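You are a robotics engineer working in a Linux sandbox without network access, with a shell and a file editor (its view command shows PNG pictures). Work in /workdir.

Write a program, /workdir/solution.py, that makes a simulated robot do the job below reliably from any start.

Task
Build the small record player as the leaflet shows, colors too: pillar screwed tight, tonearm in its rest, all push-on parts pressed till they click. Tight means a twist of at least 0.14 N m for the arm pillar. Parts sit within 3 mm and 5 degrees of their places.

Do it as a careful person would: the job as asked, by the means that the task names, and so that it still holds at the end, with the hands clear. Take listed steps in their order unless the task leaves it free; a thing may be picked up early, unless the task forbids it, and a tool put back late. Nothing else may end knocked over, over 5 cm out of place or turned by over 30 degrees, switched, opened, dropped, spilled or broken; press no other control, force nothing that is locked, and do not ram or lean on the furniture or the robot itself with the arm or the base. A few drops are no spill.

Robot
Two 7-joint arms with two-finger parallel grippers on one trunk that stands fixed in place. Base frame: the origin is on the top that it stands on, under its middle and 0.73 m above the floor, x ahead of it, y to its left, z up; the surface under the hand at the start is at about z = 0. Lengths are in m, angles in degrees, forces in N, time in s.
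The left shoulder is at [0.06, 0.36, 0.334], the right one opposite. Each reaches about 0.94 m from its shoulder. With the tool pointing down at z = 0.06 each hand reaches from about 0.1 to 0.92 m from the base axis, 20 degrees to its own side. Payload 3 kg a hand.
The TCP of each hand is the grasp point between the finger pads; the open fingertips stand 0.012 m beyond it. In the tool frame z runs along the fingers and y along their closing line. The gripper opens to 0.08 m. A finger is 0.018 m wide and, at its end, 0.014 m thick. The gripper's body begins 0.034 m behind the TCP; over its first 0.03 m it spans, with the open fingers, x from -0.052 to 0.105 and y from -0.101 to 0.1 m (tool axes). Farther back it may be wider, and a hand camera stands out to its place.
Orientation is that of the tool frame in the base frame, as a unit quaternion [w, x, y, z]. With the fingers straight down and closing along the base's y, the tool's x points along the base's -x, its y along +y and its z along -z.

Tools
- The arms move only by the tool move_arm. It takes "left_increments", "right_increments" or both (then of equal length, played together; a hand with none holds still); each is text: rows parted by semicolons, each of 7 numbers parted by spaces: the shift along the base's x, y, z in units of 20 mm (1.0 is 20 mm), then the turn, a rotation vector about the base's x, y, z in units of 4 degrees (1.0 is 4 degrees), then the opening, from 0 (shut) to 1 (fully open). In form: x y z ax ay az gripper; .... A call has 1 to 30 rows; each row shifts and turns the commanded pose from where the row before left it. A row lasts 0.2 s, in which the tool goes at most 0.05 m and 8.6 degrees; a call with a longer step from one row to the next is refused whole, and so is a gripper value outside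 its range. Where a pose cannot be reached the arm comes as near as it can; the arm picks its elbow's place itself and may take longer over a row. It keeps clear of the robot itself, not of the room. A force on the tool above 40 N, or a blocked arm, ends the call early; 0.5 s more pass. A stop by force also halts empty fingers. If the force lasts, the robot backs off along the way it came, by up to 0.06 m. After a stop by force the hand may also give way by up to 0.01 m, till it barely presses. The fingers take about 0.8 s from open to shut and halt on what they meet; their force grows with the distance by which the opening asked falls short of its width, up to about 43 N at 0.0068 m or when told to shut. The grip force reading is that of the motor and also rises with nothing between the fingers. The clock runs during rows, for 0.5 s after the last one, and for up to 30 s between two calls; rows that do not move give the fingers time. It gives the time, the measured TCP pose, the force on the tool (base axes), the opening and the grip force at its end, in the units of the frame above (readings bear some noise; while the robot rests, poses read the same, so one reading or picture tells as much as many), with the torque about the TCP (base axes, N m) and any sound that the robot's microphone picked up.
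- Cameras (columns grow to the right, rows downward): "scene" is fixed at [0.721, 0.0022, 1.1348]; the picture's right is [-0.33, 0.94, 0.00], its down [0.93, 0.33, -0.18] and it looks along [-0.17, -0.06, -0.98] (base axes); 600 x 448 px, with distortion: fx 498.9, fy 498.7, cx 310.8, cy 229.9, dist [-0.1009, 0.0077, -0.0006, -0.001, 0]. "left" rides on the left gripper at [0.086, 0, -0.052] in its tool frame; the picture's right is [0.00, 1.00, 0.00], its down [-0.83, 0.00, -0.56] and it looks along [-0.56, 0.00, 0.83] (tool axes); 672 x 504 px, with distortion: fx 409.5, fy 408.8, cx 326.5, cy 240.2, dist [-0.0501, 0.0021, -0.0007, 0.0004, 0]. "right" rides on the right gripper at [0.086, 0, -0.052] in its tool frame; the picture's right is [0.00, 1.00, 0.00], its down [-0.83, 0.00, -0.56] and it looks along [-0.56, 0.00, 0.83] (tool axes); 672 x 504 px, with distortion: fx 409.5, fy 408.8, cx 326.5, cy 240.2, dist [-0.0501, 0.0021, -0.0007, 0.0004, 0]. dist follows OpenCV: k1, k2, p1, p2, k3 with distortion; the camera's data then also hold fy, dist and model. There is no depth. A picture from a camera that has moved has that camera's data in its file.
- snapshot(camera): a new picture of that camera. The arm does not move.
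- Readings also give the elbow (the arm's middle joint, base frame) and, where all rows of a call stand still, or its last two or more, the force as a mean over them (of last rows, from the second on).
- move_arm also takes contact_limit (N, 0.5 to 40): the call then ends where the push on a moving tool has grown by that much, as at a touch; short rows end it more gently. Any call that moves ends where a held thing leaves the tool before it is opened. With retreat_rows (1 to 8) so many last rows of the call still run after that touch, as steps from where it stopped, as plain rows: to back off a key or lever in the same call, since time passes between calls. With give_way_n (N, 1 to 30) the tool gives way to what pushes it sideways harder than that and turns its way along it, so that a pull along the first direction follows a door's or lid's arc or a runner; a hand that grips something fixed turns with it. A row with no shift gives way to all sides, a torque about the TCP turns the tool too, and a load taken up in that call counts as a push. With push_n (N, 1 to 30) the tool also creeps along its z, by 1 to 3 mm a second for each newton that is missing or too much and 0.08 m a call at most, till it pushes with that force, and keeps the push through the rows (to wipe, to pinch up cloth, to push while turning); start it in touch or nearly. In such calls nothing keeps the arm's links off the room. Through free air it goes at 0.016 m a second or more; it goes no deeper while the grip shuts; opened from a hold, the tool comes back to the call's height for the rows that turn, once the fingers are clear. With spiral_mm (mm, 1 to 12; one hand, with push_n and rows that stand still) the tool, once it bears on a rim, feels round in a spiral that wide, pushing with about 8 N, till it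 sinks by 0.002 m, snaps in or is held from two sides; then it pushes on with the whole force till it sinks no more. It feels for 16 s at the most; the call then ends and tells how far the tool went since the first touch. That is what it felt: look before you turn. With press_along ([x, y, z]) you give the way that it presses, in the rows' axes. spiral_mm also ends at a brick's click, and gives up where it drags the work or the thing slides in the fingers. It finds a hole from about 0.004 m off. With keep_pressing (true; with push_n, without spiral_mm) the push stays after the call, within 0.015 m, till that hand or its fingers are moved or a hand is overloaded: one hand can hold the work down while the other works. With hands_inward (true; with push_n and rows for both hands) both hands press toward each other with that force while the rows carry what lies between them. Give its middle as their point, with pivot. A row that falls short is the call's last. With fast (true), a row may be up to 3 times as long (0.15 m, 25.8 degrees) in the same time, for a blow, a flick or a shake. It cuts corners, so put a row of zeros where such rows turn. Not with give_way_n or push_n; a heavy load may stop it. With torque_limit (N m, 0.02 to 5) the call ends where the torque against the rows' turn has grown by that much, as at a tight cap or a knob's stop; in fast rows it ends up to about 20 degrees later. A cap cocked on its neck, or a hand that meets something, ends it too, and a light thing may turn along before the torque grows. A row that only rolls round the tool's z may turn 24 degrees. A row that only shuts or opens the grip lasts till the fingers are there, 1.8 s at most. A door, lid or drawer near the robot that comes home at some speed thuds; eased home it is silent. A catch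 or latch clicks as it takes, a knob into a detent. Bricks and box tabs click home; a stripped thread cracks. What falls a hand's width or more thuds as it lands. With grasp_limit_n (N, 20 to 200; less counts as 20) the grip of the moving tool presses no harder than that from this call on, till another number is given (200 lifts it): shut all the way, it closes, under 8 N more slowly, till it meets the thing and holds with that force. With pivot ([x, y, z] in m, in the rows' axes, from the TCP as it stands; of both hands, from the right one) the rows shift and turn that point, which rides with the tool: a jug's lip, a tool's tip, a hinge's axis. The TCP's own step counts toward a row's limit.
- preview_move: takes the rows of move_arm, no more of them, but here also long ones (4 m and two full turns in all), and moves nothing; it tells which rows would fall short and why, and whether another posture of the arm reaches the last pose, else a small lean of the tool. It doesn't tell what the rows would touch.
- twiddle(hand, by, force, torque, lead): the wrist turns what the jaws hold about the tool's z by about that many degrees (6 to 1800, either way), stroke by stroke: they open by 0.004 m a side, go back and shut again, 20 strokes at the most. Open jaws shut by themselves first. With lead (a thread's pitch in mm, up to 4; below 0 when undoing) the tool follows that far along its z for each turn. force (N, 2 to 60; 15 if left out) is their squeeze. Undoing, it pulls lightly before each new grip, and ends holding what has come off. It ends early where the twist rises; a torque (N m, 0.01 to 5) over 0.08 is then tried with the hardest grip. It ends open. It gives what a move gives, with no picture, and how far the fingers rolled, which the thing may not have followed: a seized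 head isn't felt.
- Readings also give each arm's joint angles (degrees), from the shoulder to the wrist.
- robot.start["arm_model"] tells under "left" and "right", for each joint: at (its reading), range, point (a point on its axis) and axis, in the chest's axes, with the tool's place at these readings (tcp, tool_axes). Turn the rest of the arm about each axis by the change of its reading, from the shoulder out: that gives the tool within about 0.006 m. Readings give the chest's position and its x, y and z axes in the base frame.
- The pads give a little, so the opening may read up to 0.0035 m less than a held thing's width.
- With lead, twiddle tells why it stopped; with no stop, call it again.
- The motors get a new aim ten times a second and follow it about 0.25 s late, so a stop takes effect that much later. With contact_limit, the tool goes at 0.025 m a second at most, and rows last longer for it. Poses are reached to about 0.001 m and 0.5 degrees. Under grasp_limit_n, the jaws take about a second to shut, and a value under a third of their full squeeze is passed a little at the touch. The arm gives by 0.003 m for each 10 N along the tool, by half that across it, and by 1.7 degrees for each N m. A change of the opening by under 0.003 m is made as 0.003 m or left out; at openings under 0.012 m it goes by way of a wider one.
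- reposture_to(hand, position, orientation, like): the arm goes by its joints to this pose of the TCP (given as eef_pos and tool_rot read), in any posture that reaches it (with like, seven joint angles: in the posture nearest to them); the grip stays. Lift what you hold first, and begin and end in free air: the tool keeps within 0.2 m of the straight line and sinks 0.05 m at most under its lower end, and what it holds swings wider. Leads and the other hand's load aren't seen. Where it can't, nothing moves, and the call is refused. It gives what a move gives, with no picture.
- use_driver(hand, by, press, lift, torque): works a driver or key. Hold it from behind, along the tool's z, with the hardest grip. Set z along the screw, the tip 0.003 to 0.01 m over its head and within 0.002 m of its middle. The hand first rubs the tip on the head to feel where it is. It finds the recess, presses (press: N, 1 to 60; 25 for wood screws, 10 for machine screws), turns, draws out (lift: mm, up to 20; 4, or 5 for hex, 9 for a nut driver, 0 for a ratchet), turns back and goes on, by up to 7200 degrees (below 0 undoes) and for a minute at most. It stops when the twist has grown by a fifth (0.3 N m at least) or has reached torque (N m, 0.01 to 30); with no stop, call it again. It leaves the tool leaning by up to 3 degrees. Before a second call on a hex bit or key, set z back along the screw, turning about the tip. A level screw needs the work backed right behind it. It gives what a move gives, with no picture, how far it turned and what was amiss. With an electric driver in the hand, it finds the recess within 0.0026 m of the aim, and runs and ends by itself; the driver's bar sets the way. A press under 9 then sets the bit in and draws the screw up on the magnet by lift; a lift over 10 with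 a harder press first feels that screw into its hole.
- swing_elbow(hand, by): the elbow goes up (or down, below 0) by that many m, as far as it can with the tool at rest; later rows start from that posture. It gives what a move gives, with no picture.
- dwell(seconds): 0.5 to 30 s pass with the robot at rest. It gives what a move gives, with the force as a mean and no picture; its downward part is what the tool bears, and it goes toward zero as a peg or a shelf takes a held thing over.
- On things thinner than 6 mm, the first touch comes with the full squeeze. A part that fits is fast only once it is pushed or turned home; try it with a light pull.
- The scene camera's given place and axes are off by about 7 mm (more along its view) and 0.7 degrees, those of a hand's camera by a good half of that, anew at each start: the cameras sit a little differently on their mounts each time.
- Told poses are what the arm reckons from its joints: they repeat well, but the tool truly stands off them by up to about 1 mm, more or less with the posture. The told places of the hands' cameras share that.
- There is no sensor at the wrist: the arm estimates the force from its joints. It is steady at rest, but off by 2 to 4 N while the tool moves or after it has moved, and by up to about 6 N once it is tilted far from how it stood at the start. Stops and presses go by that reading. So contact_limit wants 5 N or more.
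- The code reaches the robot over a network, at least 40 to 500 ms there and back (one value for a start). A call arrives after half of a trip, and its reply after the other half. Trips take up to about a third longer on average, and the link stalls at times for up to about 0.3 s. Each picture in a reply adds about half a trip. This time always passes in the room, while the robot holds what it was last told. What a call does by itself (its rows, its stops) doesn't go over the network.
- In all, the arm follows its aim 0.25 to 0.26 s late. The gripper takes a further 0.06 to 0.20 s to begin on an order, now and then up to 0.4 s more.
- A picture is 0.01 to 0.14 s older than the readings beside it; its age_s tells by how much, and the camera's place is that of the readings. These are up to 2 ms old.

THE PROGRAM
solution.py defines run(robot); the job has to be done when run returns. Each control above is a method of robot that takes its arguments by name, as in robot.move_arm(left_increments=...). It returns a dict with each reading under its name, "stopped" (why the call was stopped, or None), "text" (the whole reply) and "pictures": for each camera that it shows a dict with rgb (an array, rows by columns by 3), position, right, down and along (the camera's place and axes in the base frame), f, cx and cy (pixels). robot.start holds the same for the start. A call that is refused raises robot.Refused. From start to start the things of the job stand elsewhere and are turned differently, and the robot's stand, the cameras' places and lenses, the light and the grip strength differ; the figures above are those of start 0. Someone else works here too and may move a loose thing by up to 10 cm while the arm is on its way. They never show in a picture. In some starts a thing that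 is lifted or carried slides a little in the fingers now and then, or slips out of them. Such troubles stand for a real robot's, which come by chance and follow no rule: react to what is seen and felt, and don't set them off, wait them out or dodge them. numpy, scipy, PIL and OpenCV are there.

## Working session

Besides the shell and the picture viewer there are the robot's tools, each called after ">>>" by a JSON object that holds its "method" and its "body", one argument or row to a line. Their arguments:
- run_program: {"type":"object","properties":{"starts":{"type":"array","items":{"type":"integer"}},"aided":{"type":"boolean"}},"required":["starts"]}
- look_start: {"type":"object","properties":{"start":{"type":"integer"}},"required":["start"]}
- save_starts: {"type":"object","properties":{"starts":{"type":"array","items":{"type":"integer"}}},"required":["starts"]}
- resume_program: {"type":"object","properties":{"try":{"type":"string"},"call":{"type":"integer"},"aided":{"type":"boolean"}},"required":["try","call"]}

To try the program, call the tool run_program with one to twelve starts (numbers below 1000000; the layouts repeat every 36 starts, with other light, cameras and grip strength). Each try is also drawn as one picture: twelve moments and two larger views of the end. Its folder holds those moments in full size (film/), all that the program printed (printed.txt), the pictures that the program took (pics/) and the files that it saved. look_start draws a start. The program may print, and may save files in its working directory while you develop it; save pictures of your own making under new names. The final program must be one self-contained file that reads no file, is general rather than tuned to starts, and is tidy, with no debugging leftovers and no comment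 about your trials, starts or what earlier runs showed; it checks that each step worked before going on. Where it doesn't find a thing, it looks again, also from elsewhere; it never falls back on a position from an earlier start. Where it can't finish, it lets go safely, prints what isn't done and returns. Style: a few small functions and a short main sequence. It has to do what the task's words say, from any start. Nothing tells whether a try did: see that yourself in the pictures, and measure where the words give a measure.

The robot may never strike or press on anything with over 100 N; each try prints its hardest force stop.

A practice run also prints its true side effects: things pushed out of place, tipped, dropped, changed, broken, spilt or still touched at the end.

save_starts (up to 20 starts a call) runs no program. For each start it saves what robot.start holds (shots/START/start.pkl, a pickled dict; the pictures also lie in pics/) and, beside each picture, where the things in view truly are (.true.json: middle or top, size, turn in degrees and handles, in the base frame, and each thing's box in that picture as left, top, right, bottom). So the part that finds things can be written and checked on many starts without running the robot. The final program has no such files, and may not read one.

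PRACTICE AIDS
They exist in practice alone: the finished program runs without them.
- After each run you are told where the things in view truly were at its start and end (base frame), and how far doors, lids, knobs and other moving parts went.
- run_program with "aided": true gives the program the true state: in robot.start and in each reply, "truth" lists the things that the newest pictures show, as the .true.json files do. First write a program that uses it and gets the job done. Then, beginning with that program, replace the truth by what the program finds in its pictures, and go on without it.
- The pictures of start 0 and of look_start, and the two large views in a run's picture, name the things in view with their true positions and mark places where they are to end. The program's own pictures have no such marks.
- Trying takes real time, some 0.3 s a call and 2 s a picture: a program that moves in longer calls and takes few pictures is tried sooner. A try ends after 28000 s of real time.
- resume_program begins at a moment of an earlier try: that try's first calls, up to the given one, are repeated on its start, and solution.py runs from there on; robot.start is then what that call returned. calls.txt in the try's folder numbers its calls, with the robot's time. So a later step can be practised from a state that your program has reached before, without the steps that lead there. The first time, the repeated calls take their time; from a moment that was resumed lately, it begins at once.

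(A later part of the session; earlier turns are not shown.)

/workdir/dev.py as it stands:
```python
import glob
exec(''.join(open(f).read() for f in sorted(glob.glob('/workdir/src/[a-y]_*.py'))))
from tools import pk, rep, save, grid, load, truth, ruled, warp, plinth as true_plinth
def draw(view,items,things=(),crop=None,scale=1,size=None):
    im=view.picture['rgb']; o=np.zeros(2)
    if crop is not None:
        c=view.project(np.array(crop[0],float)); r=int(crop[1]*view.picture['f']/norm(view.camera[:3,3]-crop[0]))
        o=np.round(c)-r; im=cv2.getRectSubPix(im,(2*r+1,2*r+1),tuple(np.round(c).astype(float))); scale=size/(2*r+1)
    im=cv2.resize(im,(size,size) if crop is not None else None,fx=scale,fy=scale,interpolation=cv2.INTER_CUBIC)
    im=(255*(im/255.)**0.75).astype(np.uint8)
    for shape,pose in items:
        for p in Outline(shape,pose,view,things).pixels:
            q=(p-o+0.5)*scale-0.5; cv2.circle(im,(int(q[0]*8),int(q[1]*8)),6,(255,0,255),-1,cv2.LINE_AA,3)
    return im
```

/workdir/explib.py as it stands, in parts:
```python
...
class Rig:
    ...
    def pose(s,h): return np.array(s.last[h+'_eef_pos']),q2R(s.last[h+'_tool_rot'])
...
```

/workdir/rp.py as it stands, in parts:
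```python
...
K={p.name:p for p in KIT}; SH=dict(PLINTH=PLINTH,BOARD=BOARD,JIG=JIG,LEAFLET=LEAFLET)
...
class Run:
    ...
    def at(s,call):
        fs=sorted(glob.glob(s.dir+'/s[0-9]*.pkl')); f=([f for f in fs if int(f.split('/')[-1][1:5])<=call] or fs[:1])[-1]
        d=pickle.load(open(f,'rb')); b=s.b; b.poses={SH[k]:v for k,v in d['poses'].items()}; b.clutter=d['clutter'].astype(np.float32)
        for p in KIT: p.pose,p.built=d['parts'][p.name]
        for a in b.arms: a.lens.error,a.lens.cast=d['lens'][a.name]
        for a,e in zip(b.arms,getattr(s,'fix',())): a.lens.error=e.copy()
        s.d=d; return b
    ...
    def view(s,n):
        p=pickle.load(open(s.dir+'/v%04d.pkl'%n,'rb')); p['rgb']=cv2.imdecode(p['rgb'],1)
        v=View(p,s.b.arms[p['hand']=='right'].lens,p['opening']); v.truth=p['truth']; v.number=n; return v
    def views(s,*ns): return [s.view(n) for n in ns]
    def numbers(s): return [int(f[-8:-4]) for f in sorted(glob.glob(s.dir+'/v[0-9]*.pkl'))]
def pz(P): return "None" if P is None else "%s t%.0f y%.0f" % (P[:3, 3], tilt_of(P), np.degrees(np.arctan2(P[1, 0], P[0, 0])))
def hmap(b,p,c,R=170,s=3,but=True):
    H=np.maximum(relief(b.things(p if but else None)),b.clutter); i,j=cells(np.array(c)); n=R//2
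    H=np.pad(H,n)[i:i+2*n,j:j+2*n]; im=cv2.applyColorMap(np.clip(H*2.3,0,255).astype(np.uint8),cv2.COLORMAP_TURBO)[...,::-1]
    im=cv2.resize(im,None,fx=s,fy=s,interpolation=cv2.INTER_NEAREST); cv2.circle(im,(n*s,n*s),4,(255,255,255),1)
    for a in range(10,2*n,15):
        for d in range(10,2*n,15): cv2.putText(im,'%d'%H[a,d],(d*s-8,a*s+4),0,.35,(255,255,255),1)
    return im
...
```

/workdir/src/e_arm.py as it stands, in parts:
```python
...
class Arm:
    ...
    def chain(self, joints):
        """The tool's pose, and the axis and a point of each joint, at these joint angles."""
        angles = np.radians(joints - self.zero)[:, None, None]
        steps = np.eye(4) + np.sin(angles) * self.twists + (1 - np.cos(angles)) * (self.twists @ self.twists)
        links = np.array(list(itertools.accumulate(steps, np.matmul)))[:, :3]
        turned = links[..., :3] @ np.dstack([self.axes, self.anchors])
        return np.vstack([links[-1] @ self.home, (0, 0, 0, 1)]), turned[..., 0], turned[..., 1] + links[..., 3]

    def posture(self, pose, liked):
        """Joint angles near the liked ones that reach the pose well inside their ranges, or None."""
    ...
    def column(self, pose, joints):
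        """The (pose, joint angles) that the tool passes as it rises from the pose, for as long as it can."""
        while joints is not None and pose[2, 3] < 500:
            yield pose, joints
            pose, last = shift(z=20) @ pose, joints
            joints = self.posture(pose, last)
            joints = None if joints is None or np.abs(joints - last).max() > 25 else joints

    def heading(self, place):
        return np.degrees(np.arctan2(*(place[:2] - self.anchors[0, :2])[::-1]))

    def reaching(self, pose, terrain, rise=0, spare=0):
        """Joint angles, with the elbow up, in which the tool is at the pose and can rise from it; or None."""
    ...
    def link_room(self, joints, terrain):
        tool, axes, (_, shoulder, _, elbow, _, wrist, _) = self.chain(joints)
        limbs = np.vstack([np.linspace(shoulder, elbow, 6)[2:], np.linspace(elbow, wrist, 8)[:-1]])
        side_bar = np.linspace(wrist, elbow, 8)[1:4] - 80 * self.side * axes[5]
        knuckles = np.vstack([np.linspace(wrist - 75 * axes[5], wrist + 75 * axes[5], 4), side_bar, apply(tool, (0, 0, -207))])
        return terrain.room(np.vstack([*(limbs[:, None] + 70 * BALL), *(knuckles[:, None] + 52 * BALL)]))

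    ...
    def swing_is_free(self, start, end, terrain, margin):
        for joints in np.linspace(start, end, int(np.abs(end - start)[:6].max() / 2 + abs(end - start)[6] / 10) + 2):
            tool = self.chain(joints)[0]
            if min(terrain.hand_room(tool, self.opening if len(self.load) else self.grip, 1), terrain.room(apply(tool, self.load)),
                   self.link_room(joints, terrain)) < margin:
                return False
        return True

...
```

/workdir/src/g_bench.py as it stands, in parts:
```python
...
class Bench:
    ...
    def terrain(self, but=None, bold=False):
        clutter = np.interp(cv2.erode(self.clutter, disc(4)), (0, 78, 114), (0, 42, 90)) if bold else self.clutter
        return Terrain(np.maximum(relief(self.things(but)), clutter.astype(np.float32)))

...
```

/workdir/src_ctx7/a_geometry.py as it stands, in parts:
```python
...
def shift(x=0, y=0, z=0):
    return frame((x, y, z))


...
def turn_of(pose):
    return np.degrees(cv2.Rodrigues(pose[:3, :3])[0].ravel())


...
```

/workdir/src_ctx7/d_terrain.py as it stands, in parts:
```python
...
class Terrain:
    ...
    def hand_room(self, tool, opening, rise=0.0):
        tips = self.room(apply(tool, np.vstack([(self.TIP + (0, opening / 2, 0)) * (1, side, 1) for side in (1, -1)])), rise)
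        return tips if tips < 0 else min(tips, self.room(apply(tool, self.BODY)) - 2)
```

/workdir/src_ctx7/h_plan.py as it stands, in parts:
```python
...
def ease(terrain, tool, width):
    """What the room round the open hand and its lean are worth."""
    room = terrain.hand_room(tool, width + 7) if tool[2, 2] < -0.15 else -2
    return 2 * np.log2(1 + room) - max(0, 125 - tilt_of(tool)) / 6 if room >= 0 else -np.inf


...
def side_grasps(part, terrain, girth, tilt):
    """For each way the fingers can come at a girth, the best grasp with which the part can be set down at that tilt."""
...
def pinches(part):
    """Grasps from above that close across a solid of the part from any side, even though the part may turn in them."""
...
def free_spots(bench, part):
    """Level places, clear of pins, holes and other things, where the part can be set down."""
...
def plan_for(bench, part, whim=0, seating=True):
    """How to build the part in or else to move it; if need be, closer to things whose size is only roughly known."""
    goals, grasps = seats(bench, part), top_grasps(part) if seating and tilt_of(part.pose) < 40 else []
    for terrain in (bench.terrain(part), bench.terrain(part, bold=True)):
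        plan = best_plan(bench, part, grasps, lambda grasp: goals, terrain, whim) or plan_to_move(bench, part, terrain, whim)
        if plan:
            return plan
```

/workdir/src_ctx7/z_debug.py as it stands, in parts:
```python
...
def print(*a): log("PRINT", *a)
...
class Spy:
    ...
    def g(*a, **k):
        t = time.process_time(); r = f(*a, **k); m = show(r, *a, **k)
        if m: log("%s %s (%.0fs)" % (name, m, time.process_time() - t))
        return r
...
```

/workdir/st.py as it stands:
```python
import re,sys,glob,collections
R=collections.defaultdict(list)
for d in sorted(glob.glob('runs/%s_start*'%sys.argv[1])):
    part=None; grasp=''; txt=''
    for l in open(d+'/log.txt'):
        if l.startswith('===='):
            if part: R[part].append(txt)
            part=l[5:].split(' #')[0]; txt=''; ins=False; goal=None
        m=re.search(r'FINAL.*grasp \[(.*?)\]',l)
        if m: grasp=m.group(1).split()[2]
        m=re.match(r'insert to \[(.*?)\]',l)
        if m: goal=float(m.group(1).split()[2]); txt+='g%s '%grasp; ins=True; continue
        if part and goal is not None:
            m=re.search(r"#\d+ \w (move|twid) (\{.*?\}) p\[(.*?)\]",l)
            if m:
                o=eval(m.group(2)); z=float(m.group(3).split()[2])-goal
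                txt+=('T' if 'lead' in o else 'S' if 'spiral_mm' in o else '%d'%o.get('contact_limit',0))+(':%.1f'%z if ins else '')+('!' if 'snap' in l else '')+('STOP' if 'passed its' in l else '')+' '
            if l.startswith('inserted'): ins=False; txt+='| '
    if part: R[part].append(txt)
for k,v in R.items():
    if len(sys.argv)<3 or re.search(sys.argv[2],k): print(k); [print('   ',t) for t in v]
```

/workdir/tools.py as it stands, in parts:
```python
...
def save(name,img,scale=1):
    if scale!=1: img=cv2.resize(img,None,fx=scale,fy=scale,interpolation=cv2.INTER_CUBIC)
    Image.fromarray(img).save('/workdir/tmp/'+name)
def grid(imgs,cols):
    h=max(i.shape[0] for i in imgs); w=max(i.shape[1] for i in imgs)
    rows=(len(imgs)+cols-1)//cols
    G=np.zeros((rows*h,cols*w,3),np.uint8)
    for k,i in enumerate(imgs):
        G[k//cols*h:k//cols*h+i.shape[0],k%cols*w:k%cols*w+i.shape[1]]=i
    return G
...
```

```bash
cd /workdir && W=170 ./lg 017_start197 "arm rest" | cut -c1-170 | head -100
```

```text
==== arm rest #322 wall 813
locate fit 1.13 [457.4 434. 17.2] t90 y-87 TRUE d[-0.4 0.4 -0.2] t90 y-87.0
plan_for left step lean 0>0 room 6,22 worth -2.7 grasp [-6.2 5.9 53.1] goal [616.5 95.4 52.9] t90 y90
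 #338 l move {'cl': 9} p[404.2 426.3 24.4] w38.1 F[-0.5 0.8 2.8] Tz-0.11 
 #339 l move p[404.3 426.5 23.9] w4.0 F[0.2 0.1 1.9] Tz-0.17 
PRINT Trying again: the fingers did not get the arm rest
PRINT Trying again: the arm rest is not where it was
locate fit 0.87 [443.9 494.6 7.2] t88 y-84 TRUE d[-0.1 0.3 0.7] t88 y-174.0
plan_for left step lean 20>7 room 0,22 worth -7.5 grasp [10.1 13.8 43.1] goal [616.5 95.4 55.6] t90 y90
PRINT Trying again: there is no free way for the left arm
survey #403 plinth [565.8 49.7 45.2] t0 y-0 missing [] weak [] (38s)
locate fit 0.89 [443.9 494.6 7.8] t88 y-84 TRUE d[-0.1 0.3 0.1] t88 y-174.0
plan_for left step lean 20>7 room -2,22 worth -7.6 grasp [10.8 11.7 37.] goal [616.3 94.6 55.7] t90 y90 (10s)
PRINT Trying again: there is no free way for the left arm
locate fit 0.88 [444. 494.6 7.5] t88 y-84 TRUE d[-0.2 0.3 0.4] t88 y-174.0
plan_for left step lean 20>7 room -4,22 worth -5.8 grasp [5.5 15.5 42.] goal [616.3 94.6 55.7] t90 y90 (10s)
 #431 l move {'cl': 9} p[403.7 484.7 25.] w45.6 F[-1.2 -0.7 1.1] Tz-0.21 
 #432 l move p[403.5 484.9 25.] w9.0 F[-1.5 0.8 2.8] Tz-0.31 
PRINT Trying again: the fingers did not get the arm rest
locate fit 0.82 [454.7 490.4 7.4] t90 y-99 TRUE d[0.2 0.4 0.5] t90 y85.0
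plan_for left step lean 20>5 room 2,14 worth -17.1 grasp [-7.7 14.5 36.6] goal [616.3 94.6 53.2] t90 y90
PRINT Trying again: there is no free way for the left arm
survey #485 plinth [565.9 49.6 45.2] t0 y-0 missing [] weak ['arm rest 0.85'] (41s)
locate fit 0.79 [454.8 490.7 7.5] t90 y-95 TRUE d[0.1 0.1 0.5] t90 y85.0
plan_for left step lean 20>5 room 0,14 worth -16.0 grasp [-6.8 15.1 37.1] goal [616.4 94.5 53.8] t90 y90
PRINT Trying again: there is no free way for the left arm
locate fit 0.78 [454.9 490.6 7.7] t90 y-94 TRUE d[0. 0.1 0.4] t90 y85.0
plan_for left step lean 20>5 room 0,14 worth -16.5 grasp [-7. 15.1 36.4] goal [616.4 94.5 53.6] t90 y90
PRINT Trying again: there is no free way for the left arm
locate fit 0.79 [454.9 490.5 7.7] t90 y-94 TRUE d[0. 0.2 0.3] t90 y85.0
plan_for left step lean 20>5 room 0,14 worth -16.6 grasp [-7.1 15.1 36.4] goal [616.4 94.5 53.6] t90 y90
PRINT Trying again: there is no free way for the left arm
survey #559 plinth [565.8 49.5 45.1] t0 y-0 missing [] weak ['arm rest 0.85'] (45s)
locate fit 0.78 [454.9 490.6 7.9] t90 y-94 TRUE d[-0. 0.2 0.1] t90 y85.0
plan_for left step lean 20>5 room 0,22 worth -10.2 grasp [-4.7 17.2 46.5] goal [573.9 349.8 17.9] t90 y-90
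PRINT Trying again: there is no free way for the left arm
locate fit 0.78 [454.8 490.5 7.5] t90 y-95 TRUE d[0.1 0.2 0.5] t90 y85.0
plan_for left step lean 20>5 room 0,22 worth -10.2 grasp [-4.6 17.2 46.5] goal [545.9 321.8 18.] t90 y180
PRINT Trying again: there is no free way for the left arm
locate fit 0.79 [454.8 490.5 7.9] t90 y-94 TRUE d[0.1 0.2 0.1] t90 y85.0
plan_for left step lean 20>5 room 0,22 worth -10.2 grasp [-4.6 17.2 46.5] goal [616.3 94.5 53.8] t90 y90
PRINT Trying again: there is no free way for the left arm
survey #635 plinth [565.8 49.6 45.2] t0 y-0 missing [] weak ['arm rest 0.85'] (38s)
locate fit 0.79 [454.7 490.6 7.6] t90 y-94 TRUE d[0.2 0.1 0.4] t90 y85.0
plan_for left step lean 20>5 room 0,14 worth -16.5 grasp [-7. 15.1 36.4] goal [616.3 94.5 53.7] t90 y90
PRINT Trying again: there is no free way for the left arm
locate fit 0.77 [454.7 490.6 7.6] t90 y-94 TRUE d[0.2 0.2 0.4] t90 y85.0
plan_for left step lean 20>5 room 0,22 worth -16.2 grasp [-6.7 15.3 36.4] goal [620.1 385.8 17.9] t90 y-120
PRINT Trying again: there is no free way for the left arm
locate fit 0.78 [454.9 490.6 7.6] t90 y-94 TRUE d[0. 0.2 0.5] t90 y85.0
plan_for left step lean 20>5 room 0,14 worth -16.2 grasp [-6.7 15.4 36.4] goal [616.3 94.5 54.] t90 y90
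PRINT Trying again: there is no free way for the left arm
survey #711 plinth [565.8 49.6 45.] t0 y-0 missing [] weak ['arm rest 0.88'] (36s)
locate fit 0.79 [454.9 490.6 7.9] t90 y-95 TRUE d[0. 0.2 0.1] t90 y85.0
plan_for left step lean 20>5 room 0,22 worth -10.2 grasp [-4.7 17.2 46.5] goal [616.3 94.6 53.8] t90 y90
PRINT Trying again: there is no free way for the left arm
FAILED the arm rest could not be built in
```

```bash
cd /workdir && export OMP_NUM_THREADS=1 OPENBLAS_NUM_THREADS=1; python st.py 01[67] "bush|wheel|platter|weight|tonearm|speaker" | sed -E 's/g[0-9.]+ //' | awk '/^[a-z]/{printf "\n%s:",$0;next}/16|26/{gsub(/^ +/,"");printf " [%s]",$0}'; echo; rm -f tmp/*.png; cat > t1.py <<'E'
from rp import *
r=Run('017_start197'); b=r.at(335); p=K['arm rest']
ns=[n for n in r.numbers() if 322<=n<=450]; print(ns)
ims=[draw(v,[(p.shape,p.pose)],()) for v in r.views(ns[1],ns[3],ns[4])]
im1=cv2.resize(hmap(b,p,p.centre),(504,504))
b=r.at(560); ns=[n for n in r.numbers() if 560<=n<=580]; b=r.at(575)
ims+=[draw(v,[(p.shape,p.pose)],()) for v in r.views(*ns[:2])]
ims+=[np.pad(cv2.resize(hmap(b,p,p.centre),(504,504)),((0,0),(0,168),(0,0)))]
save('a.png',grid(ims,3))
E
python t1.py
```

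```text
bearing bush:
idler wheel:
platter:
record weight:
tonearm:
counterweight:
speaker:
[322, 327, 329, 331, 333, 337, 344, 346, 348, 350, 355, 358, 361, 364, 367, 368, 371, 373, 375, 377, 379, 381, 383, 385, 389, 391, 393, 395, 397, 399, 401, 403, 405, 408, 411, 414, 417, 420, 423, 426, 430, 437, 440, 443, 446, 449, 450]
```

View /workdir/tmp/a.png

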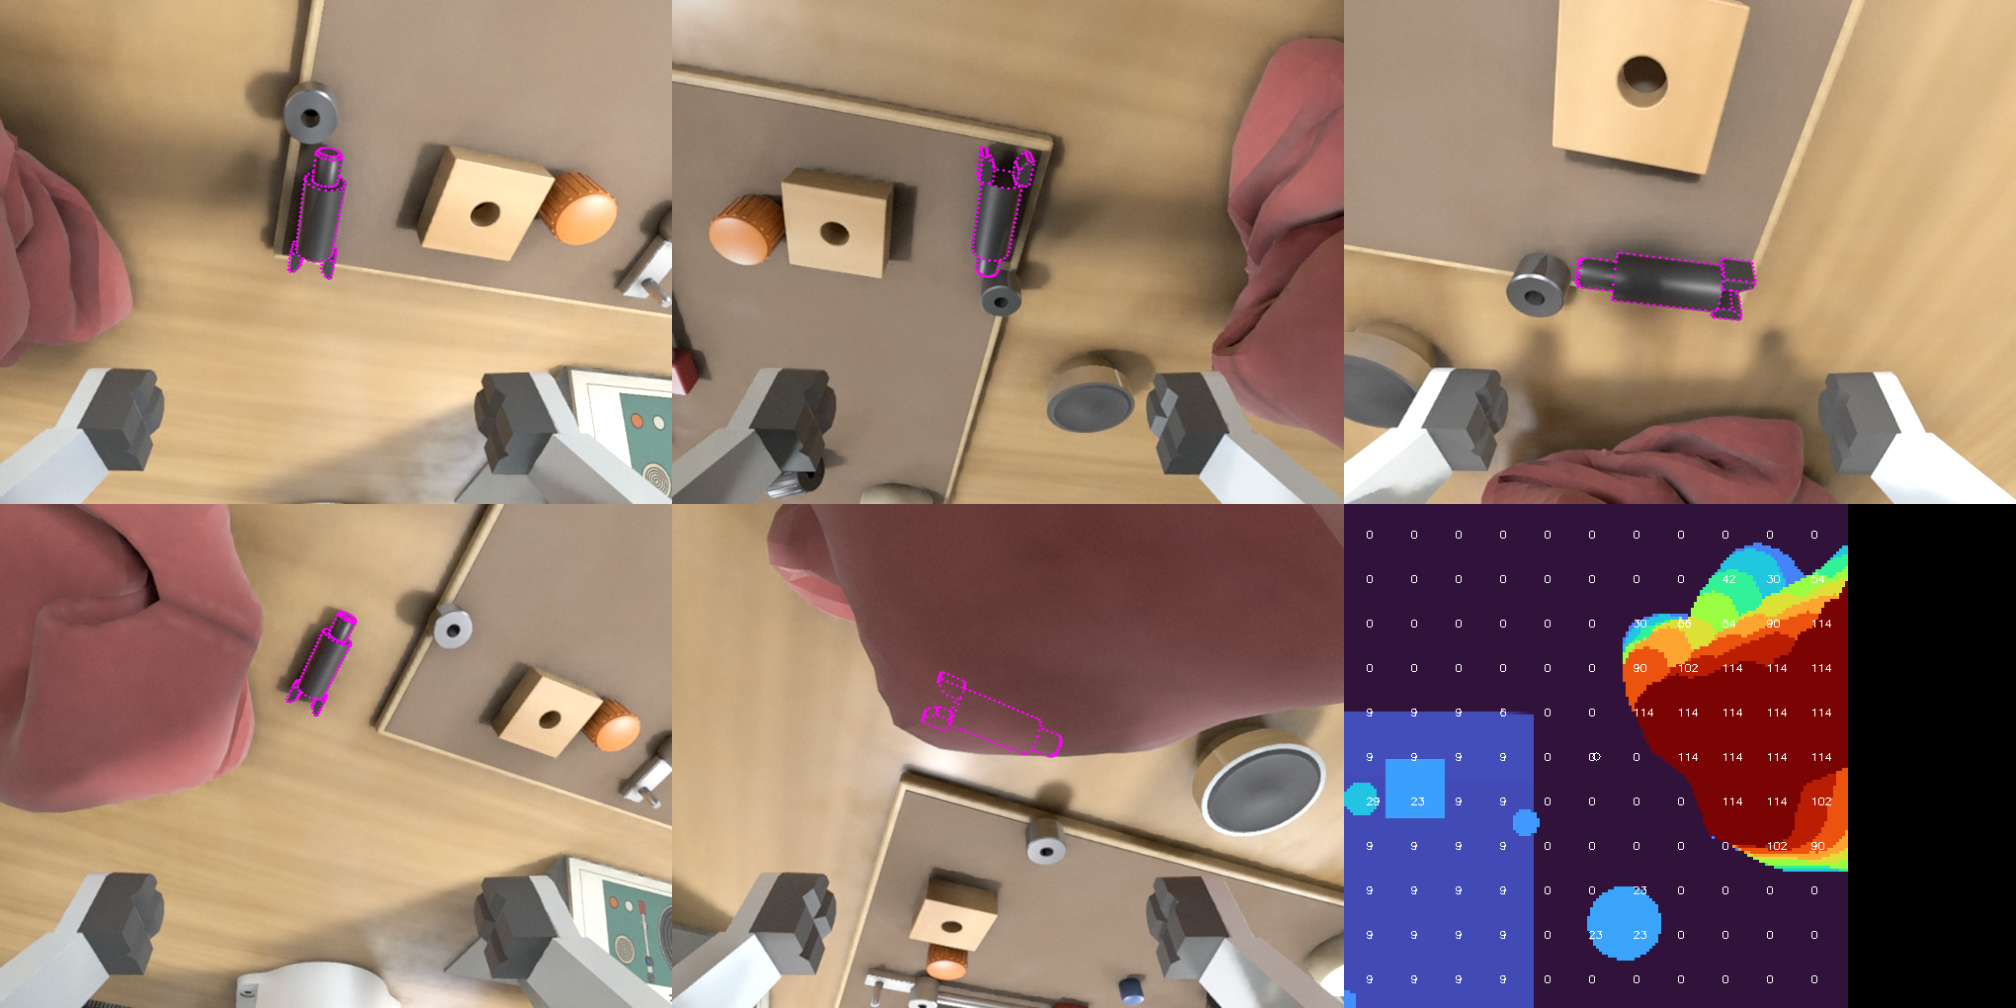

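```bash
cd /workdir && export OMP_NUM_THREADS=1 OPENBLAS_NUM_THREADS=1; cat t_moved.py; cat > t1.py <<'E'
from rp import *
r=Run('017_start197'); p=K['arm rest']
for call in (335,575):
  b=r.at(call); print(call,pz(p.pose))
  for bold in (False,True):
    ter=b.terrain(p,bold); spots=free_spots(b,p)
    for tilt in (0,90):
        gs=[g for girth in p.girths for g in side_grasps(p,ter,girth,tilt)]
        print(' bold',bold,'tilt',tilt,len(gs),'free',sum(ease(ter,p.pose@g.tool,g.width)>-1e9 for g in gs))
    gs=[g for g in pinches(p) if ease(ter,p.pose@g.tool,g.width)>-1e9]; print('  pinches',len(gs),sorted([(round(g.worth,1),round(g.width)) for g in gs])[::-1][:12])
  plan=plan_for(b,p,2.5); tool=p.pose@plan.grasp.tool; a=plan.arm
  before = tool @ shift(z=-min(20, 60 * abs(tool[2, 1]))); print(pz(tool),turn_of(tool),plan.opening)
  ter=b.terrain(); j=a.reaching(before,ter,35); print(j, a.reaching(tool,b.terrain(p,True),80,2.5))
  j=a.reaching(before,b.terrain(p,True),35)
  for P,J in list(a.column(before,j))[:10]: print(P[2,3].round(),ter.hand_room(P,plan.opening,1),a.link_room(J,ter))
E
python t1.py
```

```text
from t_plan import *
def one(s):
    rng=np.random.default_rng(s+int(os.environ.get('SEED',0))); b=bench_of(s); msg=''; n=0; T0=time.time()
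    for p in KIT:
        if p.pose is None: continue
        H=np.maximum(relief(b.things(p)),cv2.erode(b.clutter,disc(3))); P0=p.pose
        for k in range(3 if p.name in('tonearm','arm rest','arm pillar','platter','motor pulley') else 1):
            for _ in range(200):
                a=rng.uniform(0,6.28); r=rng.uniform(40,100); P=shift(r*np.cos(a),r*np.sin(a))@P0
                under=H[cv2.dilate(cover(p.shape,P).astype(np.uint8),disc(2))>0]; near=H[cv2.dilate(cover(p.shape,P).astype(np.uint8),disc(12))>0]
                if np.ptp(under)<1 and under.max()<12 and near.max()>under.max()+12 and P[0,3]<b.poses[BOARD][0,3]+190: break
            else: continue
            p.pose=shift(z=under.max()-apply(P,p.shape.corners)[:,2].min())@P; n+=1
            plan=plan_for(b,p)
            if plan is None:
                rel=inv(b.poses[PLINTH])@p.pose
                msg+=' [%s t%.0f at %d,%d axis %d]'%(p.name,tilt_of(p.pose),rel[0,3],rel[1,3],np.degrees(np.arctan2(*rel[1::-1,2 if 45<tilt_of(rel)<135 else 0])))
                pickle.dump((s,p.name,p.pose),open('tmp/none_%d_%s_%d.pkl'%(s,p.name.split()[-1],k),'wb'))
        p.built=True; p.pose=b.poses[PLINTH]@p.seat
    print(s,n,'%.0fs'%(time.time()-T0),msg,flush=True)
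if __name__=='__main__':
    from multiprocessing import Pool
    with Pool(2) as p: p.map(one,[int(a) for a in sys.argv[1:]] or STARTS,1)
335 [457.41 434.    17.2 ] t90 y-87
 bold False tilt 0 272 free 0
 bold False tilt 90 1022 free 25
  pinches 275 [(np.float64(-2.7), 25), (np.float64(-2.7), 25), (np.float64(-3.1), 16), (np.float64(-3.1), 16), (np.float64(-3.5), 25), (np.float64(-3.5), 25), (np.float64(-3.7), 25), (np.float64(-3.7), 25), (np.float64(-3.7), 25), (np.float64(-3.8), 25), (np.float64(-3.8), 25), (np.float64(-3.9), 16)]
 bold True tilt 0 272 free 0
 bold True tilt 90 1022 free 45
  pinches 431 [(np.float64(-2.7), 25), (np.float64(-2.7), 25), (np.float64(-2.7), 16), (np.float64(-2.7), 16), (np.float64(-3.1), 16), (np.float64(-3.1), 16), (np.float64(-3.2), 16), (np.float64(-3.2), 16), (np.float64(-3.5), 25), (np.float64(-3.5), 25), (np.float64(-3.7), 25), (np.float64(-3.7), 25)]
[436.46 431.46  27.82] t155 y6 [-168.82   -6.71   36.11] 25
[  -7.71   21.18   -0.13  140.7   -13.81   42.45 -171.08] [  -7.84   22.13   -0.27  141.01  -14.24   41.18 -170.8 ]
35.0 2 24
55.0 2 24
75.0 6 24
95.0 22 24
115.0 22 24
135.0 22 24
155.0 22 24
175.0 22 24
195.0 22 24
215.0 22 24
575 [454.92 490.57   7.93] t90 y-94
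 bold False tilt 0 272 free 0
 bold False tilt 90 1030 free 0
  pinches 9 [(np.float64(-10.2), 23), (np.float64(-12.7), 20), (np.float64(-13.0), 37), (np.float64(-13.0), 26), (np.float64(-18.8), 23), (np.float64(-18.9), 31), (np.float64(-19.1), 29), (np.float64(-19.4), 22), (np.float64(-20.7), 46)]
 bold True tilt 0 272 free 0
 bold True tilt 90 1030 free 0
  pinches 46 [(np.float64(-7.2), 29), (np.float64(-7.7), 21), (np.float64(-7.7), 17), (np.float64(-8.1), 29), (np.float64(-8.5), 21), (np.float64(-8.5), 17), (np.float64(-8.8), 53), (np.float64(-9.4), 46), (np.float64(-9.4), 46), (np.float64(-10.2), 23), (np.float64(-11.3), 26), (np.float64(-11.4), 58)]
[407.29 478.2   15.35] t160 y-110 [-93.81 133.11  16.54] 30.245415506212794
[ 16.42  28.9  -13.74 158.63  46.85 -17.5   28.91] [ 16.42  28.9  -13.74 158.63  46.85 -17.5   28.91]
15.0 0 24
35.0 0 24
55.0 0 24
75.0 8 24
95.0 8 24
115.0 14 24
135.0 14 24
155.0 22 24
175.0 22 24
195.0 22 24
```

```bash
cd /workdir && export OMP_NUM_THREADS=1 OPENBLAS_NUM_THREADS=1; cat > t1.py <<'E'
from rp import *
r=Run('017_start197'); p=K['arm rest']
b=r.at(575); last=max(n for n in r.numbers() if n<=575); 
for seed in range(2):
  plan=plan_for(b,p,2.5); tool=p.pose@plan.grasp.tool; a=plan.arm; print(plan.grasp.worth,plan.grasp.tool[:3,3])
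  before = tool @ shift(z=-min(20, 60 * abs(tool[2, 1])))
  ter=b.terrain(); v=r.view(last); a.tool=v.tool; a.joints=a.reaching(a.tool,ter); a.grip=plan.opening
  starts=list(a.column(a.tool,a.joints)); j=a.reaching(before,ter,35); ends=list(a.column(before,j))
  print(len(starts),starts[0][0][2,3],starts[-1][0][2,3],len(ends),j, ends[-1] if ends else None)
  if not ends:
     print([a.posture(before,np.array([a.heading(before[:3,3])*a.axes[0,2], 20, 0, 110, w, 45, a.limits[6].mean() - w])) for w in (0,110,-110)], a.reaching(tool,ter,80,2.5)); continue
  for J in np.linspace(starts[-1][1],ends[-1][1],8):
      T=a.chain(J)[0]; print(T[:3,3],ter.hand_room(T,a.grip,1),a.link_room(J,ter))
E
python t1.py
```

```text
-10.19075936461983 [-4.67 17.21 46.47]
17 160.74204389941062 480.74204389941065 25 [ 16.42  28.9  -13.74 158.63  46.85 -17.5   28.91] (array([[ -0.32,  -0.94,   0.12, 407.29],
       [ -0.88,   0.34,   0.32, 478.2 ],
       [ -0.34,  -0.  ,  -0.94, 495.35],
       [  0.  ,   0.  ,   0.  ,   1.  ]]), array([  88.8 ,   74.83, -137.58,  133.67,   40.18,   89.86,    9.74]))
[427.44 492.36 480.74] 22 24
[441.07 505.65 363.72] 22 24
[425.97 510.23 258.4 ] 22 24
[393.24 528.22 194.57] 22 24
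[369.79 561.21 190.74] 22 24
[374.88 584.88 250.29] 22 24
[400.21 563.77 360.63] 22 24
[407.29 478.2  495.34] 22 24
-10.19075936461983 [-4.67 17.21 46.47]
17 160.74204389941062 480.74204389941065 25 [ 16.42  28.9  -13.74 158.63  46.85 -17.5   28.91] (array([[ -0.32,  -0.94,   0.12, 407.29],
       [ -0.88,   0.34,   0.32, 478.2 ],
       [ -0.34,  -0.  ,  -0.94, 495.35],
       [  0.  ,   0.  ,   0.  ,   1.  ]]), array([  88.8 ,   74.83, -137.58,  133.67,   40.18,   89.86,    9.74]))
[427.44 492.36 480.74] 22 24
[441.07 505.65 363.72] 22 24
[425.97 510.23 258.4 ] 22 24
[393.24 528.22 194.57] 22 24
[369.79 561.21 190.74] 22 24
[374.88 584.88 250.29] 22 24
[400.21 563.77 360.63] 22 24
[407.29 478.2  495.34] 22 24
```

```bash
cd /workdir && export OMP_NUM_THREADS=1 OPENBLAS_NUM_THREADS=1; sed -n 560,590p runs/017_start197/calls.txt | tr '\n' ';'; ls runs/017_start197/ | grep "^s0[45]" | tr '\n' ' '; grep -n -A3 "survey #559" runs/017_start197/log.txt | cut -c1-200; cat > t1.py <<'E'
from rp import *
r=Run('017_start197'); p=K['arm rest']
for call in (575,590,605):
  b=r.at(call); last=max(n for n in r.numbers() if n<=call)
  plan=plan_for(b,p,2.5); tool=p.pose@plan.grasp.tool; a=plan.arm; print(call,last,plan.grasp.worth,plan.grasp.tool[:3,3])
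  before = tool @ shift(z=-min(20, 60 * abs(tool[2, 1])))
  ter=b.terrain(); v=r.view(last); a.tool=v.tool; a.joints=a.reaching(a.tool,ter); a.grip=plan.opening; print(a.joints)
  starts=list(a.column(a.tool,a.joints)); j=a.reaching(before,ter,35); ends=list(a.column(before,j))[2:]
  for height in range(0,480,40):
     (lift, start), (over, end) = (min(column, key=lambda pair: abs(pair[0][2, 3] - height)) for column in (starts, ends))
     print(height,a.swing_is_free(start,end,ter,6),min((ter.hand_room(a.chain(J)[0],a.grip,1),a.link_room(J,ter),int(a.chain(J)[0][2,3])) for J in np.linspace(start,end,20)),end.round())
E
python t1.py
```

```text
560 1336.6 s reposture_to;561 1337.0 s snapshot;562 1340.5 s reposture_to;563 1342.2 s move_arm;564 1342.6 s snapshot;565 1344.1 s move_arm;566 1347.3 s reposture_to;567 1347.7 s snapshot;568 1351.2 s reposture_to;569 1352.7 s move_arm;570 1353.1 s snapshot;571 1360.8 s move_arm;572 1368.2 s reposture_to;573 1368.6 s snapshot;574 1372.0 s reposture_to;575 1373.5 s move_arm;576 1373.9 s snapshot;577 1375.6 s move_arm;578 1378.8 s reposture_to;579 1379.2 s snapshot;580 1382.7 s reposture_to;581 1384.2 s move_arm;582 1384.6 s snapshot;583 1392.5 s move_arm;584 1399.9 s reposture_to;585 1400.3 s snapshot;586 1403.8 s reposture_to;587 1405.5 s move_arm;588 1405.9 s snapshot;589 1407.4 s move_arm;590 1410.6 s reposture_to;s0403_survey.pkl s0414_plan.pkl s0426_plan.pkl s0446_plan.pkl s0485_survey.pkl s0496_plan.pkl s0508_plan.pkl s0520_plan.pkl s0559_survey.pkl s0570_plan.pkl s0582_plan.pkl s0594_plan.pkl 185:survey #559 plinth [565.8  49.5  45.1] t0 y-0 missing [] weak ['arm rest 0.85'] (45s)
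186-tour [561, 564, 567, 570] (0s)
187-locate fit 0.78 [454.9 490.6   7.9] t90 y-94 TRUE d[-0.   0.2  0.1] t90 y85.0 (3s)
188-plan_for left step lean 20>5 room 0,22 worth -10.2 grasp [-4.7 17.2 46.5] goal [573.9 349.8  17.9] t90 y-90 (3s)
575 573 -10.19075936461983 [-4.67 17.21 46.47]
[ -20.36   -7.89    0.59  157.72    0.05   30.2  -179.87]
0 False (np.int64(-4), np.int64(24), 50) [ 39.  24. -33. 159.  63.  -8.  16.]
40 False (np.int64(-4), np.int64(24), 50) [ 39.  24. -33. 159.  63.  -8.  16.]
80 False (np.int64(-4), np.int64(24), 56) [ 57.  24. -51. 162.  57.  -2.  22.]
120 False (np.int64(-4), np.int64(24), 51) [ 85.  29. -79. 164.  57.  11.  23.]
160 False (np.int64(-4), np.int64(24), 32) [ 99.  44. -93. 164.  63.  27.  19.]
200 False (np.int64(-4), np.int64(24), 28) [ 103.   58. -100.  163.   64.   43.   17.]
240 False (np.int64(-4), np.int64(24), 35) [ 104.   68. -106.  161.   62.   55.   15.]
280 False (np.int64(-4), np.int64(24), 48) [ 102.   76. -112.  159.   60.   65.   13.]
320 False (np.int64(-4), np.int64(24), 66) [ 100.   79. -118.  156.   56.   72.   12.]
360 False (np.int64(-4), np.int64(24), 87) [  97.   81. -124.  152.   52.   77.   11.]
400 False (np.int64(-4), np.int64(24), 111) [  94.   80. -128.  147.   48.   81.   10.]
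440 False (np.int64(-4), np.int64(24), 140) [  92.   79. -132.  142.   45.   85.   10.]
590 588 -10.173140108831541 [-4.64 17.23 46.48]
[-20.63   3.5    0.75 157.8   -0.66  18.9  -89.63]
0 False (np.int64(-4), np.int64(24), 44) [ 39.  24. -33. 159.  63.  -8.  16.]
40 False (np.int64(-4), np.int64(24), 44) [ 39.  24. -33. 159.  63.  -8.  16.]
80 False (np.int64(-4), np.int64(24), 48) [ 56.  24. -50. 162.  57.  -2.  22.]
120 False (np.int64(-4), np.int64(24), 44) [ 85.  29. -78. 164.  57.  11.  23.]
160 False (np.int64(-4), np.int64(24), 31) [ 99.  44. -93. 164.  63.  27.  19.]
200 False (np.int64(-4), np.int64(24), 30) [ 103.   58. -100.  163.   64.   43.   17.]
240 False (np.int64(-4), np.int64(24), 36) [ 104.   68. -106.  161.   62.   55.   15.]
280 False (np.int64(-4), np.int64(24), 56) [ 102.   76. -112.  159.   60.   65.   13.]
320 False (np.int64(-4), np.int64(24), 67) [ 100.   79. -118.  156.   56.   72.   12.]
360 False (np.int64(-4), np.int64(24), 86) [  97.   81. -123.  152.   52.   77.   11.]
400 False (np.int64(-4), np.int64(24), 111) [  94.   80. -128.  147.   48.   81.   10.]
440 False (np.int64(-4), np.int64(24), 142) [  92.   79. -132.  142.   45.   85.   10.]
605 605 -10.191243189880465 [-4.65 17.22 46.47]
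[ 24.45  19.3   -0.37 102.1   20.92  70.5   53.53]
0 False (np.int64(0), np.int64(24), 55) [ 39.  24. -33. 159.  63.  -8.  16.]
40 False (np.int64(0), np.int64(24), 55) [ 39.  24. -33. 159.  63.  -8.  16.]
80 True (np.int64(8), np.int64(24), 75) [ 57.  24. -51. 162.  57.  -2.  22.]
120 True (np.int64(14), np.int64(24), 84) [ 85.  29. -79. 164.  57.  11.  23.]
160 False (np.int64(-2), np.int64(24), 60) [ 99.  44. -93. 164.  63.  27.  19.]
200 False (np.int64(-4), np.int64(24), 36) [ 103.   58. -100.  163.   64.   43.   17.]
240 False (np.int64(-2), np.int64(24), 27) [ 104.   69. -106.  161.   62.   55.   15.]
280 False (np.int64(-4), np.int64(24), 41) [ 102.   76. -112.  159.   60.   65.   13.]
320 False (np.int64(-4), np.int64(24), 62) [ 100.   79. -118.  156.   56.   72.   12.]
360 True (np.int64(12), np.int64(24), 82) [  97.   81. -124.  152.   52.   77.   11.]
400 True (np.int64(22), np.int64(24), 113) [  94.   80. -128.  147.   48.   81.   10.]
440 True (np.int64(22), np.int64(24), 150) [  92.   79. -133.  142.   45.   85.   10.]
```

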